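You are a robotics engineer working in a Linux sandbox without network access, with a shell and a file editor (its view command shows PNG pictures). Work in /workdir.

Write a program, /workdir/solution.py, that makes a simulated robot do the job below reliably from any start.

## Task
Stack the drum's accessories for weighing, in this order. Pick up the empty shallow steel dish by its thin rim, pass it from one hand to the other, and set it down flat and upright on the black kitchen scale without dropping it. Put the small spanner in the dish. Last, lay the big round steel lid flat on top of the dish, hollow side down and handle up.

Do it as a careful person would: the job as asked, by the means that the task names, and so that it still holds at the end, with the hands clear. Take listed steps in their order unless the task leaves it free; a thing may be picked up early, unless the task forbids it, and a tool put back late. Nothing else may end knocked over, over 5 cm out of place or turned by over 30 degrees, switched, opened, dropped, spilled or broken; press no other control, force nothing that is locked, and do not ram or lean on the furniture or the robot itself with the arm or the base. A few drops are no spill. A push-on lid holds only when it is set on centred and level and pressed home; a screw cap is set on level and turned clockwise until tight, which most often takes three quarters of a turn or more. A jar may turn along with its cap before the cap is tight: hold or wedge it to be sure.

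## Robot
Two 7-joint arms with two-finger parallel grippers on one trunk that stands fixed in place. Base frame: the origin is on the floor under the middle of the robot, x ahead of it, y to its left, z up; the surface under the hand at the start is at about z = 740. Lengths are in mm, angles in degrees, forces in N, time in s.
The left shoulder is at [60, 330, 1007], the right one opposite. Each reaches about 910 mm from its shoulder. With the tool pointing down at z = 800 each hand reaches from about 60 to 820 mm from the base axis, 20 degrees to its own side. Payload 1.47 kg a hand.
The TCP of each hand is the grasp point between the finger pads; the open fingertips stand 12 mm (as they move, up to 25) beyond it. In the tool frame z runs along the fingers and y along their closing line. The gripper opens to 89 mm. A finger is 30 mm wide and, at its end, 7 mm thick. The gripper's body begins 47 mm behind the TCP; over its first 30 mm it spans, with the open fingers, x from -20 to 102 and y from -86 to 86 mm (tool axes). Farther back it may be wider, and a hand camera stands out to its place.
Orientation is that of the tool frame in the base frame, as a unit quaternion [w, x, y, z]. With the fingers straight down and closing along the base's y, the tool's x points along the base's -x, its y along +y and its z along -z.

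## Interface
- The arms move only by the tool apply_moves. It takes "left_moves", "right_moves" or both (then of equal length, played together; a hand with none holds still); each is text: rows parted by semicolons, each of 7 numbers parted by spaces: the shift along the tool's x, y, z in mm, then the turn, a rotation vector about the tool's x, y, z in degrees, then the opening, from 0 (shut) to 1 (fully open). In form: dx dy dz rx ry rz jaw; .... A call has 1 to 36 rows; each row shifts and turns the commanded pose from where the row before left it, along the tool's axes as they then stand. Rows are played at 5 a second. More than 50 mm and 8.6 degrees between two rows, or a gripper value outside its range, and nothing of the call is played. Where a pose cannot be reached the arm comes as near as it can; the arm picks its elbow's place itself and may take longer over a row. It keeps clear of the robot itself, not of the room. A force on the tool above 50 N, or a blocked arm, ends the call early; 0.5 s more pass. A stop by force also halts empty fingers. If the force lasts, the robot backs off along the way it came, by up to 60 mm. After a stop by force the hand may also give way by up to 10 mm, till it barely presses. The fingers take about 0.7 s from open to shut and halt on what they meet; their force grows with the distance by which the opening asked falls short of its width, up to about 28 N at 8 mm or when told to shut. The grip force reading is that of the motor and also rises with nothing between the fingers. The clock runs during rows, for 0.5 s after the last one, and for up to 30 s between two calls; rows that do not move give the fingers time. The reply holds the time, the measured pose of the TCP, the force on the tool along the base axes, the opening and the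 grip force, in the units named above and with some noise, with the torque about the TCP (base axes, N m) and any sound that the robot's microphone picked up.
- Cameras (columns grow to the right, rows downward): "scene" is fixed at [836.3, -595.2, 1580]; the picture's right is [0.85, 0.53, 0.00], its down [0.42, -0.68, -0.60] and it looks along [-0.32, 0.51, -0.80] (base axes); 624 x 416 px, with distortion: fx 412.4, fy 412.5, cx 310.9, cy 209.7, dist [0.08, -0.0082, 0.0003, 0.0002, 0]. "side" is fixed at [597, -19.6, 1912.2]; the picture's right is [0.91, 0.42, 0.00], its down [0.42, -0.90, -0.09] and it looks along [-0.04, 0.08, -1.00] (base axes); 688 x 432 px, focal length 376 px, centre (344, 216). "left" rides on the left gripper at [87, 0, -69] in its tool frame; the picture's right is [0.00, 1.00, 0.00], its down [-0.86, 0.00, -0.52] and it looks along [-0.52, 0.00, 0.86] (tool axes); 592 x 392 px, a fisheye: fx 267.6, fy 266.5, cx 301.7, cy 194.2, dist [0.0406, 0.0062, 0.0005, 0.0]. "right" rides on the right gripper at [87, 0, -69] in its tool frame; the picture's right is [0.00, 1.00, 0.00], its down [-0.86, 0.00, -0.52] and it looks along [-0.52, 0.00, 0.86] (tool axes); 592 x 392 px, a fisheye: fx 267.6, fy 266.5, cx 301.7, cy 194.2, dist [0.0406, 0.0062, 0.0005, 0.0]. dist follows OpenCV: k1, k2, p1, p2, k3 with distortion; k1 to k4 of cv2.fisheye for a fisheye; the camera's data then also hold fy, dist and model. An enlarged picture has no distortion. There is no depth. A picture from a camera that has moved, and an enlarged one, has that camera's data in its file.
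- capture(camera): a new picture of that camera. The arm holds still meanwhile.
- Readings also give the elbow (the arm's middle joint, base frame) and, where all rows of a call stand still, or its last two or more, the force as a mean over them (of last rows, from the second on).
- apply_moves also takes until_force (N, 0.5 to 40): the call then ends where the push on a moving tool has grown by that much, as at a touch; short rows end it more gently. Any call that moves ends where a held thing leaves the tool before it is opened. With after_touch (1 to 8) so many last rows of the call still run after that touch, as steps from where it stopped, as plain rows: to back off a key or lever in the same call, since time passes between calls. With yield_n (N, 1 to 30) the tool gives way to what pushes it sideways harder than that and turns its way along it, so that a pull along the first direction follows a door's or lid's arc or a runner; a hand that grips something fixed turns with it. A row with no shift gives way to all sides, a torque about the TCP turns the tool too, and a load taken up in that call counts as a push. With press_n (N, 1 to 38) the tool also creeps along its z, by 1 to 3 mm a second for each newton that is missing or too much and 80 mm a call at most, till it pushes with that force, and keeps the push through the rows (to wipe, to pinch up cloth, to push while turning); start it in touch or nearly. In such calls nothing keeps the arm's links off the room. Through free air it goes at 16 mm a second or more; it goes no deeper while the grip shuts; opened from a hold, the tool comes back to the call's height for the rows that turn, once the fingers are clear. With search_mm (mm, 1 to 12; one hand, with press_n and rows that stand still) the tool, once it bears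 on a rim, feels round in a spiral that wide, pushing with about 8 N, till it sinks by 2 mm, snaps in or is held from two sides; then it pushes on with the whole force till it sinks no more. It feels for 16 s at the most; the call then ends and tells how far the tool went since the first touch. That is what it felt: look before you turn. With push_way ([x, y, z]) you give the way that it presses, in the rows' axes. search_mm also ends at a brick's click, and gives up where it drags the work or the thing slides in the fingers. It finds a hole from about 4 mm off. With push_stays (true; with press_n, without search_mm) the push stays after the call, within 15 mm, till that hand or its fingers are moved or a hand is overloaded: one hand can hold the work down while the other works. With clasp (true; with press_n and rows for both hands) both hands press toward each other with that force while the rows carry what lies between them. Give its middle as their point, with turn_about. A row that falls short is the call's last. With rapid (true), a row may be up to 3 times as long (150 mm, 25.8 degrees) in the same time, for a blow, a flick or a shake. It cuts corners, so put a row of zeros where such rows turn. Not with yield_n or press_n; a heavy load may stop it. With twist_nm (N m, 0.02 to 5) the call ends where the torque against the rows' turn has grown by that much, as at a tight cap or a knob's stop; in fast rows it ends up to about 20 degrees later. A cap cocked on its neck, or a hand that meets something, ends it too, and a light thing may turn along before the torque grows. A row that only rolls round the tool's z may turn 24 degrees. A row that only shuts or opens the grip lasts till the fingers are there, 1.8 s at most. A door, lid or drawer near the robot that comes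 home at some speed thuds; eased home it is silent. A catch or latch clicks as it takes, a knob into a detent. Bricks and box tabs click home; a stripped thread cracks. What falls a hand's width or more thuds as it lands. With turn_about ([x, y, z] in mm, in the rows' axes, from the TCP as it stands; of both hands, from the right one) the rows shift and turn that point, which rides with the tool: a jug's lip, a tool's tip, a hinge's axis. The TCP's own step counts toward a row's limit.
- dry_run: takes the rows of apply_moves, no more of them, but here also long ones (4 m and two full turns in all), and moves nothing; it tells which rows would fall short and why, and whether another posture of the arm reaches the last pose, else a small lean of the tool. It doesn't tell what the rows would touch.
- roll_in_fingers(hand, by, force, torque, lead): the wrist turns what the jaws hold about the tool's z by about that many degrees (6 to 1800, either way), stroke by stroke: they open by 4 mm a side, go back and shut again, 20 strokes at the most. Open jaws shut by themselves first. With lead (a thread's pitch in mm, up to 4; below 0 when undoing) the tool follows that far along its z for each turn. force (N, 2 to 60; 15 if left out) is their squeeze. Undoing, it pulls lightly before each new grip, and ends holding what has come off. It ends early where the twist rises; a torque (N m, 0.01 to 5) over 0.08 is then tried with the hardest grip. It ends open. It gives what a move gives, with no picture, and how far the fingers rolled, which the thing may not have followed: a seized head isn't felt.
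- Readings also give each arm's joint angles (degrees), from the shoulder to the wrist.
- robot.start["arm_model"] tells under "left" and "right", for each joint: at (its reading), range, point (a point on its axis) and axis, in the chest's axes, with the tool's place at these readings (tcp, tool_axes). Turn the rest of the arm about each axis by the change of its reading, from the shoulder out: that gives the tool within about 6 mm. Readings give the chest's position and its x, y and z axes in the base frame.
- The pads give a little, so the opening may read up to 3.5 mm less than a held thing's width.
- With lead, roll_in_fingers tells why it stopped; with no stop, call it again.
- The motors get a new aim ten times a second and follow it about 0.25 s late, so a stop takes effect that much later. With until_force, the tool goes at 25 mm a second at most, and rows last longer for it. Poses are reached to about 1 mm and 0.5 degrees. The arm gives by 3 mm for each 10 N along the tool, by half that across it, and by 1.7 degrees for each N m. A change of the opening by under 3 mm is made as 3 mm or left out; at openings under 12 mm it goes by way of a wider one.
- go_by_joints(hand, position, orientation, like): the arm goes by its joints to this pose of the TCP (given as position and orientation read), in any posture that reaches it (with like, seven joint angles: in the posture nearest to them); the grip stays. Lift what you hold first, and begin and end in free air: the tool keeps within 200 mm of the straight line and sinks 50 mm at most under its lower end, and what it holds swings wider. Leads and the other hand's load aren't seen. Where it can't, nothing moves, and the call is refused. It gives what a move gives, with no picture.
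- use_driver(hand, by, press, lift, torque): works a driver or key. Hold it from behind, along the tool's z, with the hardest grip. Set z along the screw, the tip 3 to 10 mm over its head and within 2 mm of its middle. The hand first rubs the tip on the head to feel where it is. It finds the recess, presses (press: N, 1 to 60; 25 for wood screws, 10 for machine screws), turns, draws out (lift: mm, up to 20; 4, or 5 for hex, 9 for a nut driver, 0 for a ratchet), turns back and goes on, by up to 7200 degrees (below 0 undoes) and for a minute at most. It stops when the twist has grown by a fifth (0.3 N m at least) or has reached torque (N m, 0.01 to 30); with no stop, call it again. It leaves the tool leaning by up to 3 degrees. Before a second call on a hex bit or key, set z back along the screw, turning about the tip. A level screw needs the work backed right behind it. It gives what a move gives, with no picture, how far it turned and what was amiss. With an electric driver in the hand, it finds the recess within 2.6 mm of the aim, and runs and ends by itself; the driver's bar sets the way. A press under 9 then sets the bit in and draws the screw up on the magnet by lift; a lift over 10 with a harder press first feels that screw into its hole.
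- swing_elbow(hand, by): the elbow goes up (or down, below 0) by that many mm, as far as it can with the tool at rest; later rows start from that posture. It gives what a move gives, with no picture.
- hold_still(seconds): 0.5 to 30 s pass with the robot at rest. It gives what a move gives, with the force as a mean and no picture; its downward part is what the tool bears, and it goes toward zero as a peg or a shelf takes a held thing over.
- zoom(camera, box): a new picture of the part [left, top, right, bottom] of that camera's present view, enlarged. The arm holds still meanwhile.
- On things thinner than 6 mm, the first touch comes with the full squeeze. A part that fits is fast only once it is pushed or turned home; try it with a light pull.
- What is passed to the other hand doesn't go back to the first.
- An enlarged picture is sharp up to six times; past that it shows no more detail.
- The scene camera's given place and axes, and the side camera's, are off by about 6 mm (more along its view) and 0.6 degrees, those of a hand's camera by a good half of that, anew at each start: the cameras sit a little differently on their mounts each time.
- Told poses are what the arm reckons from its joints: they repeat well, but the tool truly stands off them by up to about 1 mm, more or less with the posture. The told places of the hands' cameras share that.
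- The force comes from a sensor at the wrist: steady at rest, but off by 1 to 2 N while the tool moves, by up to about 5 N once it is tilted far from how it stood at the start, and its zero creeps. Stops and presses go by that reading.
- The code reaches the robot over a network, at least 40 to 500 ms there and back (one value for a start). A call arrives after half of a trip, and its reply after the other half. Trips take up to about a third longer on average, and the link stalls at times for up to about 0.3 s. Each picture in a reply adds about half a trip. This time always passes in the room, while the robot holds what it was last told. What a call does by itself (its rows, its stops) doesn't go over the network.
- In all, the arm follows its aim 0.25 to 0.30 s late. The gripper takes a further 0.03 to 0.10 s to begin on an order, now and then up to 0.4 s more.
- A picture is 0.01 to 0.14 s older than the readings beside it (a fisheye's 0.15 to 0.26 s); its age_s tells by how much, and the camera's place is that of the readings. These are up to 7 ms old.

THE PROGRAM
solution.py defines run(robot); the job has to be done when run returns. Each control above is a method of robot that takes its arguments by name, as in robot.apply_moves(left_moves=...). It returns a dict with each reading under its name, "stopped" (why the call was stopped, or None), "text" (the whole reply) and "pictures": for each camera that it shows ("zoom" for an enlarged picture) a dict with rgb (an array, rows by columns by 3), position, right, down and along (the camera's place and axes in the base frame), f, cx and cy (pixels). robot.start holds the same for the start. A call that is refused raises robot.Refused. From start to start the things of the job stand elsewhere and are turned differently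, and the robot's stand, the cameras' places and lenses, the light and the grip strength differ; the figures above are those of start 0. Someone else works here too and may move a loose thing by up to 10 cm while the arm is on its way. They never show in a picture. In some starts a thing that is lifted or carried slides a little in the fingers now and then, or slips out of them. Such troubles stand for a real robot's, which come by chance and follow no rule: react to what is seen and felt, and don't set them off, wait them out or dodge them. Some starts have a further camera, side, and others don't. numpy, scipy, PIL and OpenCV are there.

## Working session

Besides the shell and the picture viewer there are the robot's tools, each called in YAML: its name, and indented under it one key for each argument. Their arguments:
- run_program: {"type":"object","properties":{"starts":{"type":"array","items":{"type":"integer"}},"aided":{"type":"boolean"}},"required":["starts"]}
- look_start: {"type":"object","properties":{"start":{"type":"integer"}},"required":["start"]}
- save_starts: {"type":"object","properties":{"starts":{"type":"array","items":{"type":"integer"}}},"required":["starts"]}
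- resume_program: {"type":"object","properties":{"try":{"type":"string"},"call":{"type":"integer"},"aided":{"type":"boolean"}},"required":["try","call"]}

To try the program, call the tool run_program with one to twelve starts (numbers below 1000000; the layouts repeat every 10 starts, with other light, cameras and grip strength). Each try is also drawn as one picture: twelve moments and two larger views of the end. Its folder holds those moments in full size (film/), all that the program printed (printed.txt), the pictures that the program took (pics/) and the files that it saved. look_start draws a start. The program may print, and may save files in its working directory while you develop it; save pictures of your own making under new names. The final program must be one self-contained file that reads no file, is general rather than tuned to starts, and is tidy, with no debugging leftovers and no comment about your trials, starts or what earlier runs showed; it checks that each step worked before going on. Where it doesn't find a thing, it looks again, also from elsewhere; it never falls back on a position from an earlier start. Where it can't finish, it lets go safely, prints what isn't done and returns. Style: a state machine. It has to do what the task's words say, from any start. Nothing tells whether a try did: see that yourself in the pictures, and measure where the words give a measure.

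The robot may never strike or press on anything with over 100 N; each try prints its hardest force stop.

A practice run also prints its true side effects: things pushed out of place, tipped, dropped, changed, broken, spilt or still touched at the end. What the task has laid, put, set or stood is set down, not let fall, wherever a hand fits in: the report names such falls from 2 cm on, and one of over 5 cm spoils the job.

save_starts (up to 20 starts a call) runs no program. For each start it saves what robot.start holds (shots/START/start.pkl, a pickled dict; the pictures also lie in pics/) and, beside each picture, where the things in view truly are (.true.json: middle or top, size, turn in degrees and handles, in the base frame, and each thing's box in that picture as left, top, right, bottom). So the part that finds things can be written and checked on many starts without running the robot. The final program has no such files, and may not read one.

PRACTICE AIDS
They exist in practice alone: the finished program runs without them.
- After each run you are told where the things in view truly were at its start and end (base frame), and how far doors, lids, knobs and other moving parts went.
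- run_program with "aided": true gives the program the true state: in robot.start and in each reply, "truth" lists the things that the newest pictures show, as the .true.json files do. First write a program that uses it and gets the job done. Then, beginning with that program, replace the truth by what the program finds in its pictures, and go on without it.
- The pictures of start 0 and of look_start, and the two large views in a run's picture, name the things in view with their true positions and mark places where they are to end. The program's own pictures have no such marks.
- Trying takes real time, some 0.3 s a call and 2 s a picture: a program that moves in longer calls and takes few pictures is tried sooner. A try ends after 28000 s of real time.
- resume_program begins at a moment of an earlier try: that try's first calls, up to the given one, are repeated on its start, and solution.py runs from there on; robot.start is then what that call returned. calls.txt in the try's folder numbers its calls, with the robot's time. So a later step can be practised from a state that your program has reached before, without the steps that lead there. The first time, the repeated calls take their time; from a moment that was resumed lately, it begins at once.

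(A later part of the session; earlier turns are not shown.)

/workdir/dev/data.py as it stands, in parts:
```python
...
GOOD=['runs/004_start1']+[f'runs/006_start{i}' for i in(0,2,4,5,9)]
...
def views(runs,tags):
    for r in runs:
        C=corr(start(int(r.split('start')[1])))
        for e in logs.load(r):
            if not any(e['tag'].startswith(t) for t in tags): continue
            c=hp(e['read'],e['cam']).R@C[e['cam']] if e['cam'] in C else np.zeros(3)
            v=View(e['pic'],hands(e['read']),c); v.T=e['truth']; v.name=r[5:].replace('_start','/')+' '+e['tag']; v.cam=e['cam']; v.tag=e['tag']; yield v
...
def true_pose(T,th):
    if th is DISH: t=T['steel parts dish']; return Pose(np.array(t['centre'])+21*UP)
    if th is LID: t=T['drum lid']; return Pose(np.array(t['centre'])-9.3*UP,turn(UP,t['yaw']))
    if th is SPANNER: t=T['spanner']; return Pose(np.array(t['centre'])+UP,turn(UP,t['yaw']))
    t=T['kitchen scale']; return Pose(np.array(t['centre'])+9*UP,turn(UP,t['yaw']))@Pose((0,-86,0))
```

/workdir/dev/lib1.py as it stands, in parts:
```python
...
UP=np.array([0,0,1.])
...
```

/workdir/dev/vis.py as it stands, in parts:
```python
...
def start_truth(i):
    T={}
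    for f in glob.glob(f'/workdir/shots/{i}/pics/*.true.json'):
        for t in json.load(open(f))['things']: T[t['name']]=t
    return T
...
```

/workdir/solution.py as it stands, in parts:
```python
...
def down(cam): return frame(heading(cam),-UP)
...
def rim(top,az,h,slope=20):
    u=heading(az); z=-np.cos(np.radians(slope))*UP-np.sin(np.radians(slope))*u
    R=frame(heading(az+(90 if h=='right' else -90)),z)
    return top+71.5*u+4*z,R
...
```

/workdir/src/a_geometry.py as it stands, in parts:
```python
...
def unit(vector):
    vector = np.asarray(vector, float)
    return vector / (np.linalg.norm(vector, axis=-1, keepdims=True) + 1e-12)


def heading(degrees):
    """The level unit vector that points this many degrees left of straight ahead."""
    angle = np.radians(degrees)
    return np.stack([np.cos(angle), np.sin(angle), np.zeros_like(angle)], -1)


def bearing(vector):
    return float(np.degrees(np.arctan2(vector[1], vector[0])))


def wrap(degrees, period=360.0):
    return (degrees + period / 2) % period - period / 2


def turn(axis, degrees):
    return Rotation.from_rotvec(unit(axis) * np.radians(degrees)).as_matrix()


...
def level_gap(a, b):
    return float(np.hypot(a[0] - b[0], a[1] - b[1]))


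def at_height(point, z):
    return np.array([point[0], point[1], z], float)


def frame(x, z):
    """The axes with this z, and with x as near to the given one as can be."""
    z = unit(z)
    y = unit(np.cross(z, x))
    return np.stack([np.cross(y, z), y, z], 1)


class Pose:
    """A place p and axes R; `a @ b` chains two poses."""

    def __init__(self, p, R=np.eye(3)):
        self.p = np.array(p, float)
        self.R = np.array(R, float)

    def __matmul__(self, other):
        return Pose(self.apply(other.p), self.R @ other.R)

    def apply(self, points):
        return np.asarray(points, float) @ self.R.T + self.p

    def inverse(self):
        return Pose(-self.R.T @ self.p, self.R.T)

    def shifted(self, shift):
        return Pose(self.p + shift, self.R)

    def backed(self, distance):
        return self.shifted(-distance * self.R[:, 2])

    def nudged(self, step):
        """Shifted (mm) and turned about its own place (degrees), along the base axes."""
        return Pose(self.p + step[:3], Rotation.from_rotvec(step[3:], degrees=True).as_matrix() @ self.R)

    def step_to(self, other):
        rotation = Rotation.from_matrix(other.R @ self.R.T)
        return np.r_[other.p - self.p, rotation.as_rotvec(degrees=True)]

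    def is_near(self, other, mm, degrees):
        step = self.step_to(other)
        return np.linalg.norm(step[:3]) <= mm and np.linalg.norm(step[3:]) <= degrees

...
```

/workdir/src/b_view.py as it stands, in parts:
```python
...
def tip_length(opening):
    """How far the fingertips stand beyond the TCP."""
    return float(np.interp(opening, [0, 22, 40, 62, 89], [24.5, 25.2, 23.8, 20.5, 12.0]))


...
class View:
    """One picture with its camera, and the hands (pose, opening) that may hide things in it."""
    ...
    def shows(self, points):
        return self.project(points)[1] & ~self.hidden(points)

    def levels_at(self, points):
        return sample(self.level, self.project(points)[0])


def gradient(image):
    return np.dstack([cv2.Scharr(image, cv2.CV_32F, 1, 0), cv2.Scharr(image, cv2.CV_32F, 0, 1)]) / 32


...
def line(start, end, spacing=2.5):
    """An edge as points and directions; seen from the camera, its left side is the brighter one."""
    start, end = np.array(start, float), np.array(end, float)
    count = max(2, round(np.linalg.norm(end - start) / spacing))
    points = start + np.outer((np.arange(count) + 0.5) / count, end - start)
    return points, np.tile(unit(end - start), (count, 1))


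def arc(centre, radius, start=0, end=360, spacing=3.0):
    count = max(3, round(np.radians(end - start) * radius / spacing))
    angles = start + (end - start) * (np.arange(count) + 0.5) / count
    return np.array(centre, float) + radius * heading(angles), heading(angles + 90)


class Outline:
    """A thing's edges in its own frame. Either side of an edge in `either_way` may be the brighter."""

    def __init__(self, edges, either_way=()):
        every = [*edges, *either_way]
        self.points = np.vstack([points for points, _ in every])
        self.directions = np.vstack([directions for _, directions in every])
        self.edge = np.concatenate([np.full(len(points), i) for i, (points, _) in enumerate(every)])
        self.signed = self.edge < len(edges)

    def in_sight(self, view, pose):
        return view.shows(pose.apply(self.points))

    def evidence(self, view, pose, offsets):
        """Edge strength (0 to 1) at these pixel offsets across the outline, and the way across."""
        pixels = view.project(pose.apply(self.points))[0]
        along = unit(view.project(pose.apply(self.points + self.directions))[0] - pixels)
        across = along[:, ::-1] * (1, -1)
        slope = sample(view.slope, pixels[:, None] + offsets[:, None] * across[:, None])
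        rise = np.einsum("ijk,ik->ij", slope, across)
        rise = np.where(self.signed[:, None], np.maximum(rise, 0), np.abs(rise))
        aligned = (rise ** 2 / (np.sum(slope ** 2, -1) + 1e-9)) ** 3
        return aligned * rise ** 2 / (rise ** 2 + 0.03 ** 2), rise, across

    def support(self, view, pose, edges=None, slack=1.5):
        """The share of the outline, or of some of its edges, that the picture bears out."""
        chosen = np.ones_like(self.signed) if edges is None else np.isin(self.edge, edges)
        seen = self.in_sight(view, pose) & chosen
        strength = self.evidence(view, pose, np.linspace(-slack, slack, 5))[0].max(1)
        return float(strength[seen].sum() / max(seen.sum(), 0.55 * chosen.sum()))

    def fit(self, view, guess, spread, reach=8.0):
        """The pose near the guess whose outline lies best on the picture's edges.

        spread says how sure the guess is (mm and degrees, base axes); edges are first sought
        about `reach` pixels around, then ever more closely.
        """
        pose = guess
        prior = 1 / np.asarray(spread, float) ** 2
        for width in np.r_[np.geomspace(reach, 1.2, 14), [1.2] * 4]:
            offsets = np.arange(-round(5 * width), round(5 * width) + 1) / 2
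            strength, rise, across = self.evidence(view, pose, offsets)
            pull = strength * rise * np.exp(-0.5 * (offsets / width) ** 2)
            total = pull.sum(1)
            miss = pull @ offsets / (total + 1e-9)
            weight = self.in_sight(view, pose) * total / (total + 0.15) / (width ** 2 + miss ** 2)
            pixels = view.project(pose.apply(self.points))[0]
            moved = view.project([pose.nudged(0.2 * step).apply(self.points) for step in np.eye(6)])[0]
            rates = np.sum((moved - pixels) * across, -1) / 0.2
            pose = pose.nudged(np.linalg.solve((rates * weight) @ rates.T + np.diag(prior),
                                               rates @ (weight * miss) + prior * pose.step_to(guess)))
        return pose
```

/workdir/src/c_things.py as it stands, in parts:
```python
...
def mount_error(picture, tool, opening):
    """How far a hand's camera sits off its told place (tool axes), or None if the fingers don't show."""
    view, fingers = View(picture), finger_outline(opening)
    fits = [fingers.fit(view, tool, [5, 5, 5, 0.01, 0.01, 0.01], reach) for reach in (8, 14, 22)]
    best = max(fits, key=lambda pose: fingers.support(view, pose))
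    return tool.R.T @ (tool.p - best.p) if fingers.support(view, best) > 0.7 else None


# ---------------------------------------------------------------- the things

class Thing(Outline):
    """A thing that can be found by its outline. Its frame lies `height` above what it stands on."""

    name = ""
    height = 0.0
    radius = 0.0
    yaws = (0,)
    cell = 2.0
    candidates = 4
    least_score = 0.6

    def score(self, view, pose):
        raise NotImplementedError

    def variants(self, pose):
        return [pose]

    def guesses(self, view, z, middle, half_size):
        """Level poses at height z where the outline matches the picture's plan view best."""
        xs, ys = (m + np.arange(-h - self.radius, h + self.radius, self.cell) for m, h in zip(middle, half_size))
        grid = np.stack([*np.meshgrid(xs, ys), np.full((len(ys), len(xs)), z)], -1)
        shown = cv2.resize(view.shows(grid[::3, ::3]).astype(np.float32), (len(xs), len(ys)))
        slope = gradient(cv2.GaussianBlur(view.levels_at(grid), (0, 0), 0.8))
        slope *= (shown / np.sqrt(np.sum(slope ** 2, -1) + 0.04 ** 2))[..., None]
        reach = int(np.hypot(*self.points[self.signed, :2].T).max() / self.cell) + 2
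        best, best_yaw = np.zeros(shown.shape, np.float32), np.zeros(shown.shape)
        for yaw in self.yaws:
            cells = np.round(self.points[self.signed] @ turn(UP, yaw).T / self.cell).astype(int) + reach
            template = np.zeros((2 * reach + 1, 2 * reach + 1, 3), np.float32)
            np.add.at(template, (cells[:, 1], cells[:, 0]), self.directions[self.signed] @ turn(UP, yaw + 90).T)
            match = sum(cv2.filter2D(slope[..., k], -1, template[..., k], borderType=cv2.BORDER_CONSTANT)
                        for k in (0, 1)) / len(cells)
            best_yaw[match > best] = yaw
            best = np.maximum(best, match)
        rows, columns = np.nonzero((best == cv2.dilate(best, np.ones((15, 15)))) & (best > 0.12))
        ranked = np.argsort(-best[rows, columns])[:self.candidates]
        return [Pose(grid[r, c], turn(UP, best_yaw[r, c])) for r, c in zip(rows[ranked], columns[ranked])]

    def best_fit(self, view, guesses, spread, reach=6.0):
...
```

View /workdir/dev/m.png

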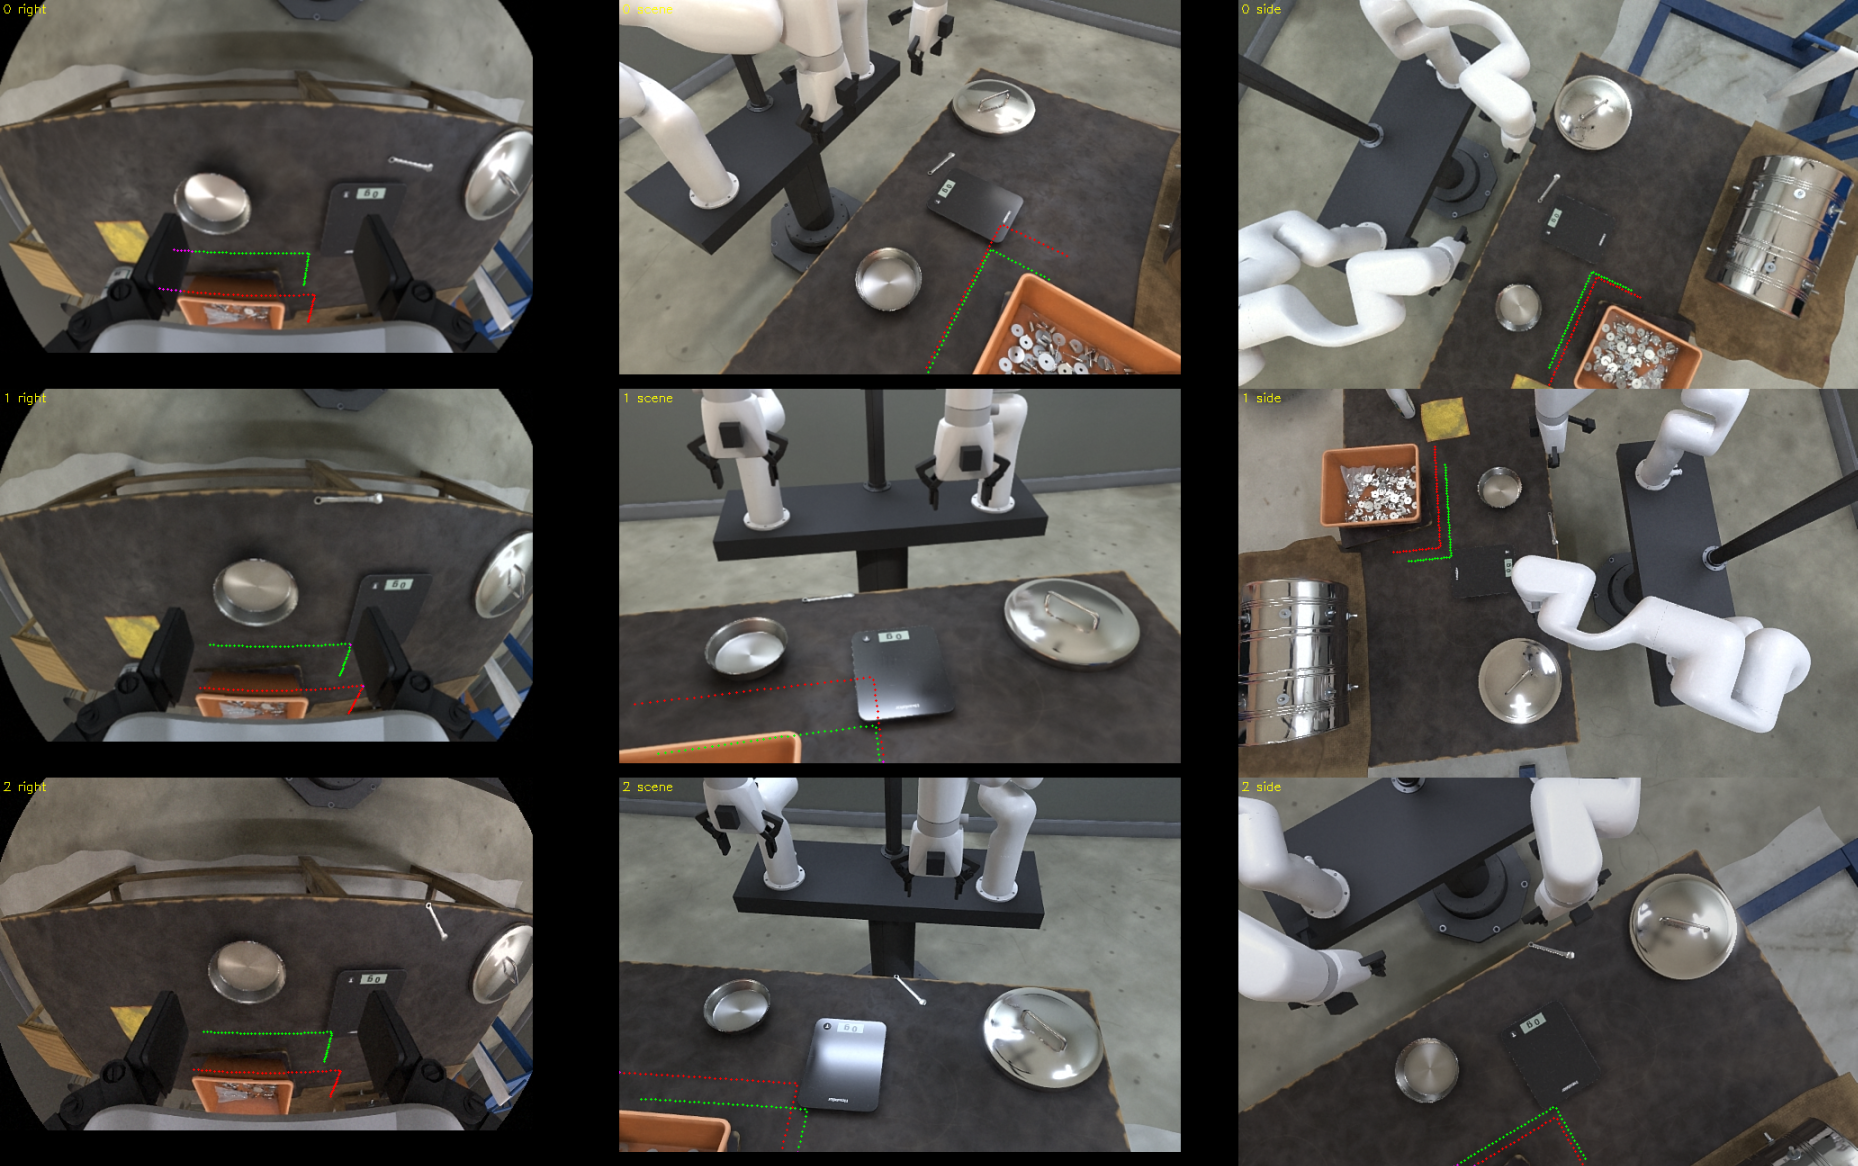

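```bash
cd /workdir && python3 - <<'EOF'
import re
s=open('src/b_view.py').read()
s=s.replace('''    def __init__(self, edges, either_way=()):
        every''','''    clear_edge = 0.03

    def __init__(self, edges, either_way=()):
        every''').replace("(rise ** 2 + 0.03 ** 2)","(rise ** 2 + self.clear_edge ** 2)").replace("total / (total + 0.15)","total / (total + 5 * self.clear_edge)")
s=s.replace('''            weight = self.in_sight(view, pose) * total / (total + 5 * self.clear_edge) / (width ** 2 + miss ** 2)
''','''            trust = self.in_sight(view, pose) * total / (total + 5 * self.clear_edge)
            weight = trust / (width ** 2 + miss ** 2)
''')
open('src/b_view.py','w').write(s)
EOF
cat > dev/t12.py <<'EOF'
from data import *
E=[line((-44, -3.7, 0), (40, -5.2, 0)), line((40, 5.2, 0), (-44, 3.7, 0)),arc((49.5, 0, 0), 8.6, -130, 130, 1), arc((-51.5, 0, 1.5), 6.6, 50, 310, 1),arc((-51.5,0,1.5),4.2,0,360,1)]
O=Outline([],E); O.clear_edge=float(sys.argv[1])
def sc(v,P): return np.mean([O.support(v,P,[e],1.0) for e in range(5)])
t0=time.time()
for v in views(GOOD,['sp_in','dish_on','dish_far']):
    D=true_pose(v.T,DISH); P=true_pose(v.T,SPANNER)
    G=[D@Pose((0,0,-24),turn(UP,a))@Pose((0,y,0)) for a in range(0,180,4) for y in range(-12,13,3)]
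    s=[O.support(v,g,[0,1],2.5) for g in G]
    fits=[O.fit(v,G[i]@Pose((x,0,0),turn(UP,a)),[4,4,1,.3,.3,4],4) for i in np.argsort(s)[-4:] for a in(0,180) for x in(-3,3)]
    f=max(fits,key=lambda f:sc(v,f))
    print('%-18s'%v.name,'in' if level_gap(P.p,D.p)<40 else '--','%.2f'%sc(v,f),np.round([O.support(v,f,[e],1.0) for e in range(5)],2).tolist(),'gap %.1f yaw %.1f'%(level_gap(f.p,P.p),wrap(f.yaw-P.yaw)))
print(time.time()-t0)
for v in views(GOOD[1:],['sp_held','sp_over','sp_set']):
    P=true_pose(v.T,SPANNER)
    fits=[O.fit(v,P@Pose((x,0,0)),[5,5,2,2,2,1],8) for x in range(-20,21,5)]
    print('%-18s'%v.name,'seen',[int(O.in_sight(v,P)[O.edge==e].sum()) for e in range(5)],' '.join('%.0f:%.2f'%(P.inverse().apply(f.p)[0],O.support(v,f,None,1.5)) for f in fits))
EOF
python3 dev/t12.py 0.012
```

```text
004/1 dish_far     -- 0.28 [0.02, 0.02, 0.34, 0.48, 0.53] gap 237.5 yaw -160.1
004/1 dish_on      -- 0.57 [0.66, 0.6, 0.64, 0.55, 0.43] gap 303.2 yaw -142.5
004/1 sp_in        -- 0.52 [0.74, 0.59, 0.38, 0.49, 0.4] gap 289.0 yaw -13.7
006/0 dish_far     -- 0.50 [0.43, 0.71, 0.57, 0.35, 0.41] gap 400.0 yaw -145.6
006/0 dish_far     -- 0.23 [0.03, 0.01, 0.24, 0.45, 0.44] gap 388.3 yaw 120.0
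006/0 dish_on      -- 0.53 [0.38, 0.81, 0.52, 0.53, 0.39] gap 187.6 yaw -117.6
006/0 sp_in        in 0.89 [0.86, 0.94, 0.8, 0.87, 0.95] gap 1.9 yaw 0.4
006/2 dish_far     -- 0.53 [0.63, 0.73, 0.53, 0.4, 0.38] gap 414.0 yaw -116.9
006/2 dish_far     -- 0.34 [0.09, 0.08, 0.35, 0.45, 0.7] gap 415.7 yaw -140.8
006/2 dish_on      -- 0.59 [0.81, 0.48, 0.59, 0.61, 0.47] gap 273.7 yaw 106.0
006/2 sp_in        in 0.89 [0.96, 0.86, 0.71, 0.95, 0.96] gap 1.6 yaw -0.2
006/4 dish_far     -- 0.55 [0.47, 0.66, 0.77, 0.46, 0.41] gap 225.0 yaw 116.7
006/4 dish_far     -- 0.25 [0.02, 0.01, 0.22, 0.46, 0.5] gap 215.9 yaw 34.4
006/4 dish_on      -- 0.63 [0.87, 0.51, 0.59, 0.71, 0.45] gap 220.3 yaw -23.9
006/4 sp_in        in 0.83 [0.86, 0.8, 0.69, 0.8, 0.97] gap 2.1 yaw -0.7
006/5 dish_far     -- 0.50 [0.58, 0.74, 0.42, 0.38, 0.36] gap 216.8 yaw 156.1
006/5 dish_far     -- 0.35 [0.07, 0.33, 0.32, 0.47, 0.58] gap 236.2 yaw 5.7
006/5 dish_on      -- 0.55 [0.44, 0.85, 0.52, 0.54, 0.4] gap 364.7 yaw 37.5
006/5 sp_in        in 0.78 [0.82, 0.88, 0.47, 0.86, 0.85] gap 0.4 yaw -0.4
006/9 dish_far     -- 0.46 [0.54, 0.73, 0.37, 0.27, 0.39] gap 349.6 yaw 173.3
006/9 dish_far     -- 0.25 [0.01, 0.01, 0.29, 0.42, 0.52] gap 349.3 yaw -36.7
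006/9 dish_on      -- 0.57 [0.49, 0.84, 0.6, 0.54, 0.39] gap 200.0 yaw 26.3
006/9 sp_in        in 0.88 [0.96, 0.8, 0.72, 0.97, 0.96] gap 2.1 yaw 0.0
19.824270248413086
006/0 sp_held      seen [34, 11, 6, 30, 26] -19:0.55 -10:0.57 -7:0.54 1:0.89 1:0.89 1:0.89 11:0.54 15:0.52 25:0.48
006/0 sp_over      seen [15, 11, 5, 30, 26] -20:0.51 -18:0.47 -11:0.60 -0:0.82 -0:0.82 0:0.82 9:0.57 19:0.56 27:0.56
006/0 sp_set       seen [11, 11, 5, 30, 26] -19:0.52 -13:0.60 -12:0.63 0:0.88 0:0.88 0:0.88 5:0.64 18:0.61 23:0.54
006/2 sp_held      seen [27, 10, 39, 5, 11] -15:0.70 -10:0.75 -9:0.76 1:0.90 1:0.90 1:0.90 5:0.75 12:0.58 18:0.55
006/2 sp_over      seen [27, 10, 39, 6, 12] -12:0.69 -12:0.67 -7:0.70 -2:0.79 -1:0.80 -1:0.81 12:0.69 18:0.63 18:0.62
006/2 sp_set       seen [10, 19, 39, 5, 13] -17:0.74 -13:0.80 -7:0.77 -0:0.81 0:0.81 1:0.82 11:0.65 11:0.64 20:0.60
006/4 sp_held      seen [12, 12, 5, 30, 26] -22:0.43 -14:0.44 -8:0.46 2:0.89 2:0.89 2:0.89 11:0.52 11:0.51 23:0.30
006/4 sp_over      seen [16, 11, 6, 30, 26] -19:0.55 -18:0.54 -11:0.60 -0:0.85 -0:0.85 0:0.85 9:0.51 9:0.51 19:0.50
006/4 sp_set       seen [12, 12, 6, 30, 26] -19:0.53 -11:0.73 -11:0.75 -9:0.72 1:0.83 1:0.83 5:0.77 12:0.70 17:0.59
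006/5 sp_held      seen [10, 20, 39, 5, 12] -13:0.74 -14:0.75 -11:0.69 1:0.87 1:0.87 1:0.87 10:0.69 12:0.67 20:0.58
006/5 sp_over      seen [30, 15, 39, 6, 15] -18:0.69 -14:0.82 -6:0.80 -0:0.86 -0:0.87 0:0.87 13:0.67 19:0.59 19:0.58
006/5 sp_set       seen [16, 17, 39, 5, 13] -21:0.65 -14:0.56 -11:0.60 1:0.77 1:0.77 1:0.77 13:0.72 13:0.71 20:0.61
006/9 sp_held      seen [18, 9, 39, 5, 13] -20:0.52 -9:0.67 -8:0.68 2:0.86 2:0.86 2:0.86 5:0.65 13:0.55 23:0.51
006/9 sp_over      seen [20, 9, 39, 6, 12] -15:0.63 -12:0.63 -12:0.76 -0:0.80 0:0.83 1:0.83 12:0.62 18:0.55 18:0.57
006/9 sp_set       seen [21, 10, 39, 6, 12] -17:0.68 -13:0.72 -12:0.72 0:0.76 0:0.77 6:0.72 10:0.68 10:0.65 20:0.57
```

```bash
cd /workdir && cat > src/0_head.py <<'EOF'
"""Stack a dish, a spanner and a lid on the kitchen scale.

The job is a state machine (class Job, at the end). Things are found by fitting their outlines to
the edges in the pictures. Every grip is checked by sight and by the fingers' width, and every
setting down by touch and by a look afterwards; a step that fails is done again from a new look.
"""
from collections import Counter
from enum import Enum

import cv2
import numpy as np
from scipy.spatial.transform import Rotation

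TABLE = 740.0        # height of the table top
SAFE_HEIGHT = 920.0  # from here up the fingers pass over all the things
WIDE_OPEN = 89.0


EOF
python3 - <<'EOF'
s=open('/workdir/src/a_geometry.py').read()
s=s.replace('''class Pose:
''','''def leaning(way, lean):
    """Tool axes with the fingers down, leaning by some degrees toward the way the camera stands out."""
    return frame(heading(way), np.tan(np.radians(lean)) * heading(way) - UP)


def ramp(value, low, high):
    return float(np.clip((value - low) / (high - low), 0, 1))


class Pose:
''')
s=s.replace('''    def nudged(self, step):''','''    def facing(self, yaw):
        """The same place and z, with x turned toward this bearing."""
        return Pose(self.p, frame(heading(yaw), self.R[:, 2]))

    def nudged(self, step):''')
open('/workdir/src/a_geometry.py','w').write(s)
s=open('/workdir/src/c_things.py').read()
s=s[:s.index('# ------')]
s+='''# ---------------------------------------------------------------- the things

class Thing(Outline):
    """A thing that is found by its outline."""

    name = ""
    height = 0.0                        # of its frame over what it stands on
    radius = 0.0
    floors = (TABLE, TABLE + 18)        # it may stand on the table or on the scale
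    yaws = (0,)                         # turns at which its outline looks different
    cell = 2.0                          # grain of the plan view in which it is sought
    candidates = 3
    spread = (15, 15, 10, 6, 6, 0.01)   # how far a fit may stray from its guess
    least_score = 0.68
    opening = 0.0                       # of the fingers as they go round it
    widths = (0.0, 0.0)                 # what the fingers may read while they hold it

    def score(self, view, pose):
        """How well the picture shows the thing at this pose, from 0 to 1."""
        raise NotImplementedError

    def variants(self, pose):
        """The poses that a match in the plan view may stand for."""
        return [pose]

    def guesses(self, view, z, middle, half_size):
        """Level poses at height z where the outline matches the picture's plan view best."""
        xs, ys = (m + np.arange(-h - self.radius, h + self.radius, self.cell) for m, h in zip(middle, half_size))
        grid = np.stack([*np.meshgrid(xs, ys), np.full((len(ys), len(xs)), z)], -1)
        shown = cv2.resize(view.shows(grid[::3, ::3]).astype(np.float32), (len(xs), len(ys)))
        slope = gradient(cv2.GaussianBlur(view.levels_at(grid), (0, 0), 0.8))
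        slope *= (shown / np.sqrt(np.sum(slope ** 2, -1) + 0.04 ** 2))[..., None]
        points, directions = self.points[self.signed], self.directions[self.signed]
        reach = int(np.hypot(*points[:, :2].T).max() / self.cell) + 2
        best, best_yaw = np.zeros(shown.shape, np.float32), np.zeros(shown.shape)
        for yaw in self.yaws:
            cells = np.round(points @ turn(UP, yaw).T / self.cell).astype(int) + reach
            template = np.zeros((2 * reach + 1, 2 * reach + 1, 3), np.float32)
            np.add.at(template, (cells[:, 1], cells[:, 0]), directions @ turn(UP, yaw + 90).T)
            match = sum(cv2.filter2D(slope[..., k], -1, template[..., k], borderType=cv2.BORDER_CONSTANT)
                        for k in (0, 1)) / len(cells)
            best_yaw[match > best] = yaw
            best = np.maximum(best, match)
        rows, columns = np.nonzero((best == cv2.dilate(best, np.ones((15, 15)))) & (best > 0.12))
        ranked = np.argsort(-best[rows, columns])[:self.candidates]
        return [Pose(grid[r, c], turn(UP, best_yaw[r, c])) for r, c in zip(rows[ranked], columns[ranked])]

    def convincing(self, view, poses):
        """Those of the poses that the picture bears out, the best first."""
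        scores = np.array([self.score(view, pose) for pose in poses])
        return [poses[i] for i in np.argsort(-scores) if scores[i] >= self.least_score]

    def sightings(self, view, floor, middle, half_size):
        """Where the thing seems to stand on this floor, within an area."""
        guesses = self.guesses(view, floor + self.height, middle, half_size)
        return self.convincing(view, [self.fit(view, variant, self.spread, reach=5)
                                      for guess in guesses for variant in self.variants(guess)])

    def spot(self, view, expected):
        """The thing's pose at or around the expected one, or None."""
        poses = [self.fit(view, expected, self.spread, reach) for reach in (5, 14)]
        if max(self.score(view, pose) for pose in poses) < 0.85:
            for floor in self.floors:
                poses += self.sightings(view, floor, expected.p, (150, 150))
        return next(iter(self.convincing(view, poses)), None)

    def spot_in_hand(self, view, tool, hold):
        """The pose of the held thing, which may have slid or swung between the pads, or None."""
        expected = tool @ hold
        poses = self.convincing(view, [self.fit(view, expected, self.spread, reach) for reach in (5, 14)])
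        if not poses or not poses[0].is_near(expected, 3, 2):
            slides = [Pose((x, 0, z), turn((0, 1, 0), swing))
                      for x in (-10, 0, 10) for z in (0, 10) for swing in (-28, -14, 0, 14, 28)]
            poses += [self.fit(view, tool @ slide @ hold, self.spread, reach=14) for slide in slides]
        return next(iter(self.convincing(view, poses)), None)

    @staticmethod
    def contrast(view, pose, inner, outer):
        """How much brighter the picture is at the inner points than at the outer ones."""
        levels = []
        for points in (pose.apply(inner), pose.apply(outer)):
            shown = view.shows(points)
            if not shown.any():
                return 0.0
            levels.append(np.median(view.levels_at(points)[shown]))
        return float(levels[0] - levels[1])


class Scale(Thing):
    """Known by its display and tare button. The frame lies in the display, with y toward the pan."""

    name = "scale"
    height = 18.0
    radius = 40.0
    floors = (TABLE,)
    yaws = range(0, 180, 6)
    candidates = 6
    spread = (15, 15, 2, 0.3, 0.3, 8)
    pan = (0.0, 104.0, 0.0)
    button = (55.0, 0.0, 3.0)

    def __init__(self):
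        corners = [(-30.3, -12.3, 0), (30.3, -12.3, 0), (30.3, 12.3, 0), (-30.3, 12.3, 0)]
        super().__init__([line(corners[i - 1], corners[i], 2) for i in range(4)])

    def variants(self, pose):
        return [pose, pose.facing(pose.yaw + 180)]

    def score(self, view, pose):
        sides = [self.support(view, pose, [edge]) for edge in range(4)]
        mark = self.contrast(view, pose, arc(self.button, 2.0)[0], arc(self.button, 13.0)[0])
        return (np.mean(sides) + min(sides)) / 2 * ramp(mark, 0.0, 0.3)


class Dish(Thing):
    """Known by its rim and floor. The frame lies in the middle of the rim."""

    name = "dish"
    height = 42.0
    radius = 74.5
    opening = 36.0
    widths = (1.5, 10.0)
    depth = 29.0
    floor_radius = 62.5
    wall_slope = 20.0

    def __init__(self):
        super().__init__([arc((0, 0, 0), self.radius)], [arc((0, 0, -self.depth), self.floor_radius, spacing=4)])

    def in_sight(self, view, pose):
        eye = pose.inverse().apply(view.place)
        at_rim = self.points + (eye - self.points) * (-self.points[:, 2:] / (eye[2] - self.points[:, 2:]))
        return super().in_sight(view, pose) & (self.signed | (np.hypot(*at_rim[:, :2].T) < self.radius - 4))

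    def score(self, view, pose):
        floor = np.vstack([arc((0, 0, -self.depth), r, spacing=10)[0] for r in (20, 45)])
        shine = self.contrast(view, pose, floor, arc((0, 0, 0), self.radius + 12, spacing=10)[0])
        edges = 0.65 * self.support(view, pose, [0]) + 0.35 * self.support(view, pose, [1], slack=2.0)
        return edges * ramp(shine, 0.0, 0.3)

    def grip(self, pose, arm, around=135.0):
        """The fingers along the sloping wall, so many degrees round the rim on the arm's side."""
        outward = heading(arm.side * around)
        down_the_wall = -UP - np.tan(np.radians(self.wall_slope)) * outward
        axes = frame(heading(arm.side * (around - 90)), down_the_wall)
        return pose.facing(0) @ Pose((self.radius - 3) * outward, axes).backed(-1)


class Spanner(Thing):
    """Known by its shank, head and ring. The frame lies in its middle, with x toward the head."""

    name = "spanner"
    height = 4.0
    radius = 59.0
    yaws = range(0, 180, 4)
    cell = 1.5
    candidates = 8
    spread = (15, 15, 2, 0.5, 0.5, 8)
    least_score = 0.6
    opening = 24.0
    widths = (4.0, 14.0)

    def __init__(self):
        hole, clockwise = arc((-51.5, 0, 1.5), 4.2, spacing=1.5)
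        edges = [line((-44, -3.7, 0), (40, -5.2, 0)), line((40, 5.2, 0), (-44, 3.7, 0)),
                 arc((49.5, 0, 0), 8.7, -130, 130, 1.5), arc((-51.5, 0, 1.5), 6.8, 50, 310, 1.5),
                 (hole, -clockwise)]
        super().__init__(edges)
        self.faint = Outline([], either_way=edges, clear_edge=0.012)

    def variants(self, pose):
        return [pose @ Pose((slide, 0, 0), turn(UP, yaw)) for yaw in (0, 180) for slide in (-4, 4)]

    def score(self, view, pose):
        shank = line((-40, 0, 0), (40, 0, 0))[0]
        shine = min(self.contrast(view, pose, shank, shank + (0, y, 0)) for y in (-9, 9))
        return np.mean([self.support(view, pose, [edge]) for edge in range(5)]) * ramp(shine, 0.0, 0.15)

    def spot_in_hand(self, view, tool, hold):
        poses = [self.faint.fit(view, tool @ hold @ Pose((slide, 0, 0)), (5, 5, 2, 2, 2, 1))
                 for slide in range(-20, 21, 5)]
        return max(poses, key=lambda pose: self.faint.support(view, pose, slack=1.0))

    def lies_in(self, view, dish):
        """Whether the picture shows the spanner in the dish, where steel on steel leaves faint edges."""
        floor = dish @ Pose((0, 0, self.height - Dish.depth))
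        guesses = [floor.facing(yaw) @ Pose((0, y, 0)) for yaw in self.yaws for y in range(-24, 25, 3)]
        guesses.sort(key=lambda pose: self.faint.support(view, pose, [0, 1], slack=2.5))
        poses = [self.faint.fit(view, variant, (4, 4, 2, 1, 1, 4), reach=4)
                 for guess in guesses[-5:] for variant in self.variants(guess)]
        return max(np.mean([self.faint.support(view, pose, [edge], slack=1.0) for edge in range(5)])
                   for pose in poses) > 0.71

    def grip(self, pose, arm):
        """The fingertips on either side of the shank, just clear of what it lies on."""
        way = arm.way_along(pose)
        return Pose(pose.p + (tip_length(self.opening) + 1) * UP, leaning(way, 0))


class Lid(Thing):
    """Known by its dome's bright edge. The frame lies in the middle of that, with x along the handle."""

    name = "lid"
    height = 23.0
    radius = 137.0
    cell = 2.5
    opening = 45.0
    widths = (5.0, 14.0)
    dome_radius = 131.0
    handle_height = 36.5
    handle_radius = 4.75
    over_dish = 2.0                     # of its frame over the rim that it rests on

    def __init__(self):
        super().__init__([arc((0, 0, 0), self.dome_radius, spacing=4)])

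    def score(self, view, pose):
        dome = np.vstack([arc((0, 0, 5), r, spacing=15)[0] for r in (70, 115)])
        shine = self.contrast(view, pose, dome, arc((0, 0, 0), self.radius + 12, spacing=15)[0])
        return self.support(view, pose, slack=2.0) * ramp(shine, 0.1, 0.45)

    def handle_support(self, view, pose):
        bar = pose @ Pose(self.handle_height * UP)
        flank = self.handle_radius * unit(np.cross(bar.inverse().apply(view.place), (1, 0, 0)))
        edges = [line(side * flank - (42, 0, 0), side * flank + (42, 0, 0)) for side in (-1, 1)]
        return Outline([], edges).support(view, bar, slack=2.0)

    def spot(self, view, expected):
        pose = super().spot(view, expected)
        if pose is None:
            return None
        yaws = np.arange(0, 180, 1.5)
        supports = np.array([self.handle_support(view, pose.facing(yaw)) for yaw in yaws])
        peak = yaws[supports.argmax()]
        offsets = wrap(yaws - peak, 180)
        weights = np.maximum(supports - 0.7 * supports.max(), 1e-9) * (np.abs(offsets) <= 20)
        return pose.facing(peak + np.average(offsets, weights=weights))

    def grip(self, pose, arm):
        """The fingers round the handle's middle, leaning along it for a longer reach."""
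        return pose.facing(arm.way_along(pose)) @ Pose(self.handle_height * UP, leaning(0, 18)).backed(8)


SCALE, DISH, SPANNER, LID = Scale(), Dish(), Spanner(), Lid()


'''
open('/workdir/src/c_things.py','w').write(s)
s=open('/workdir/src/b_view.py').read()
s=s.replace('''    clear_edge = 0.03

    def __init__(self, edges, either_way=()):
        every = [*edges, *either_way]
''','''    def __init__(self, edges, either_way=(), clear_edge=0.03):
        every = [*edges, *either_way]
        self.clear_edge = clear_edge
''')
open('/workdir/src/b_view.py','w').write(s)
EOF
sed -i 's/hole, clockwise = /hole, around = /; s/(hole, -clockwise)/(hole, -around)/' src/c_things.py
cat > src/d_arms.py <<'EOF'
# ---------------------------------------------------------------- the robot

class Setback(Exception):
    """A step did not go as meant."""


class Body:
    """The robot with its two arms and its latest readings."""

    def __init__(self, robot):
        self.robot = robot
        self.readings = robot.start
        self.arms = [Arm(self, "left", 1), Arm(self, "right", -1)]

    def act(self, control, **arguments):
        """Call a control, and make sure that the hands still have what they held."""
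        try:
            self.readings = control(**arguments)
        except self.robot.Refused as refusal:
            raise Setback(f"a move was refused: {refusal}") from refusal
        for arm in self.arms:
            if arm.load and not arm.fits(arm.load):
                lost, arm.load = arm.load, None
                raise Setback(f"the {lost.name} slipped out of the {arm.name} hand")

    def view(self, camera, picture=None):
        """A new picture of the camera, or the given one, ready for measuring."""
        picture = picture or self.robot.capture(camera=camera)["pictures"][camera]
        correction = sum(arm.camera_error(picture) for arm in self.arms if arm.name == camera)
        return View(picture, [(arm.pose, arm.width) for arm in self.arms], correction)


class Arm:
    """One arm with its hand and camera; side is 1 for the left and -1 for the right."""

    def __init__(self, body, name, side):
        self.body, self.name, self.side = body, name, side
        start = body.robot.start
        chest = Pose(start["chest position"], np.transpose(start["chest axes"]))
        self.shoulder = chest.apply(start["arm_model"][name]["point"][0])
        self.rest = Pose(at_height(self.shoulder + (390, side * 40, 0), TABLE + 260), leaning(0, 0))
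        self.opening = WIDE_OPEN
        self.mount = None   # how far the camera sits off its told place
        self.load = None    # the thing that the hand holds
        self.hold = None    # that thing's pose in the tool frame

    def reading(self, key):
        return self.body.readings[f"{self.name}_{key}"]

    @property
    def pose(self):
        w, x, y, z = self.reading("orientation")
        return Pose(self.reading("position"), Rotation.from_quat([x, y, z, w]).as_matrix())

    @property
    def width(self):
        return self.reading("gripper_width")

    @property
    def other(self):
        return next(arm for arm in self.body.arms if arm is not self)

    def fits(self, thing):
        return thing.widths[0] < self.width < thing.widths[1]

    def way_to(self, point):
        return bearing(point - self.shoulder)

    def way_along(self, pose):
        """Of the two ways along the pose's x, the one that leads away from the shoulder."""
        way = self.way_to(pose.p)
        return way + wrap(pose.yaw - way, 180)

    def camera_error(self, picture):
        if self.mount is None and self.width > WIDE_OPEN - 2:
            self.mount = mount_error(picture, self.pose, self.width)
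        return np.zeros(3) if self.mount is None else self.pose.R @ self.mount

    def look(self):
        return self.body.view(self.name)

    def path(self, goal, step, pivot):
        """Poses from here to the goal: the pivot goes straight, and the wrist turns clear of its stop."""
        start = self.pose
        wrist = self.side * self.reading("joint angles")[6]
        first = self.way_to(start.p) + wrist + wrap(start.yaw - self.way_to(start.p) - wrist)
        last = self.way_to(goal.p) + wrap(goal.yaw - self.way_to(goal.p))
        lean = turn(UP, -first) @ start.R
        tipping = Rotation.from_matrix(lean.T @ turn(UP, -last) @ goal.R).as_rotvec(degrees=True)
        shift = goal.apply(pivot) - start.apply(pivot)
        angle = np.hypot(last - first, np.linalg.norm(tipping))
        length = np.linalg.norm(shift) + np.radians(angle) * np.linalg.norm(pivot)
        count = int(max(length / step, angle / (5 if self.load else 7))) + 1
        poses = []
        for share in np.cumsum(np.convolve(np.ones(count), np.ones(3))) / (3 * count):
            axes = turn(UP, first + share * (last - first)) @ lean
            axes = axes @ Rotation.from_rotvec(share * tipping, degrees=True).as_matrix()
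            poses.append(Pose(start.apply(pivot) + share * shift - axes @ pivot, axes))
        return poses

    def play(self, poses, **options):
        """Move through the poses; False if a stop ended that early."""
        rows = []
        for before, after in zip([self.pose, *poses], poses):
            change = before.inverse() @ after
            numbers = [*change.p, *Rotation.from_matrix(change.R).as_rotvec(degrees=True), self.opening / WIDE_OPEN]
            rows.append(" ".join(f"{number:.3f}" for number in numbers))
        for first in range(0, len(rows), 36):
            moves = {f"{self.name}_moves": "; ".join(rows[first:first + 36])}
            self.body.act(self.body.robot.apply_moves, **moves, **options)
            if self.body.readings["stopped"]:
                return False
        return True

    def move(self, goal, step=35.0, opening=None):
        """Go through free air, by so many mm a row."""
        self.opening = self.opening if opening is None else opening
        pivot = self.hold.p if self.load else np.zeros(3)
        if not self.play([*self.path(goal, step, pivot), goal]) or not self.pose.is_near(goal, 12, 5):
            raise Setback(f"the {self.name} hand did not get to its place")

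    def feel(self, goal, step, force):
        """Go slowly toward the goal; True if something is touched on the way."""
        touched = not self.play([*self.path(goal, step, np.zeros(3)), goal], until_force=force)
        if not touched and not self.pose.is_near(goal, 5, 3):
            raise Setback(f"the {self.name} hand did not get to its place")
        return touched

    def set_fingers(self, opening):
        self.opening = opening
        self.play([self.pose] * 2)

    def withdraw(self):
        """Draw the empty fingers back, and go up to where the hand can travel."""
        if self.pose.p[2] < SAFE_HEIGHT - 5:
            self.move(self.pose.backed(55), step=15)
        if self.pose.p[2] < SAFE_HEIGHT - 5:
            self.move(Pose(at_height(self.pose.p, SAFE_HEIGHT), self.pose.R))

    def hover(self, point):
        """Bring the camera straight above the point."""
        self.withdraw()
        self.move(Pose(point, leaning(self.way_to(point), 18)).backed(195), opening=WIDE_OPEN)

    def park(self):
        """Go to the arm's own side, into a posture with every joint far from its stops."""
        if self.pose.is_near(self.rest, 10, 5):
            return
        self.withdraw()
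        x, y, z, w = Rotation.from_matrix(self.rest.R).as_quat().tolist()
        self.body.act(self.body.robot.go_by_joints, hand=self.name, position=self.rest.p.tolist(),
                      orientation=[w, x, y, z], like=[0, -15, 0, 125, 0, 70, 0])


EOF
cat > src/e_job.py <<'EOF'
# ---------------------------------------------------------------- the job

class State(Enum):
    SURVEY = "look over the table"
    PICK_DISH = "pick up the dish"
    PASS_DISH = "pass the dish to the other hand"
    SET_DISH = "set the dish on the scale"
    CHECK_DISH = "check the dish"
    PICK_SPANNER = "pick up the spanner"
    PUT_SPANNER = "put the spanner in the dish"
    CHECK_SPANNER = "check the spanner"
    PICK_LID = "pick up the lid"
    LAY_LID = "lay the lid on the dish"
    CHECK_LID = "check the lid"
    CLEAR_HANDS = "take the hands away"
    DONE = "done"


# Where to go on when a state is left with empty hands; any other state is simply tried again.
AFTER_LOSS = {State.PASS_DISH: State.PICK_DISH, State.SET_DISH: State.PICK_DISH,
              State.PUT_SPANNER: State.CHECK_SPANNER, State.LAY_LID: State.PICK_LID}
MOST_VISITS = 10                        # to any one state
WORK_AREA = (580, 20), (260, 600)       # middle and half size
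HAND_SPACING = 280.0                    # kept sideways between a looking hand and a working one


class Job:
    """Each state is the method of the same name, which returns the next state."""

    def __init__(self, robot):
        self.body = Body(robot)
        self.seen = {}      # each thing's pose as last seen
        self.giver = None   # the arm that picked the dish up
        self.taker = None   # the arm that it has been passed to

    def run(self):
        state, visits = State.SURVEY, Counter()
        while state is not State.DONE:
            visits[state] += 1
            if visits[state] > MOST_VISITS:
                return self.give_up(state)
            try:
                state = getattr(self, state.name.lower())()
            except Setback as setback:
                print(f"Could not {state.value}: {setback}.")
                self.regroup()
                if not self.holder:
                    state = AFTER_LOSS.get(state, state)
        print("The dish is on the scale, with the spanner in it and the lid on top.")

    # ---- states

    def survey(self):
        pictures = self.body.readings.get("pictures", {})
        views = [self.body.view(arm.name, pictures.get(arm.name)) for arm in self.body.arms]
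        for thing in (SCALE, DISH, LID, SPANNER):
            for pose in self.sightings(thing, views)[:1]:
                self.seen[thing] = pose
        for arm in self.body.arms:
            arm.park()
        self.find(SCALE)
        return State.PICK_DISH

    def pick_dish(self):
        arm = self.find(DISH, self.taker or self.giver)
        self.take(arm, DISH)
        self.giver = self.giver or arm
        self.lift(arm, 35)
        return State.SET_DISH if self.taker else State.PASS_DISH

    def pass_dish(self):
        giver, taker = self.giver, self.giver.other
        meeting = self.dish_place() + 40 * UP
        if level_gap(self.seen[DISH].p, meeting) > 150:
            self.carry(giver, at_height(meeting + (-30, giver.side * 170, 0), self.seen[DISH].p[2]))
        self.carry(giver, meeting, way=0)
        self.look_in_hand(giver)
        taker.move(DISH.grip(self.seen[DISH], taker, around=90).backed(100))
        self.take(taker, DISH, around=90)
        self.taker = taker
        self.release(giver)
        return State.SET_DISH

    def set_dish(self):
        self.find(SCALE)
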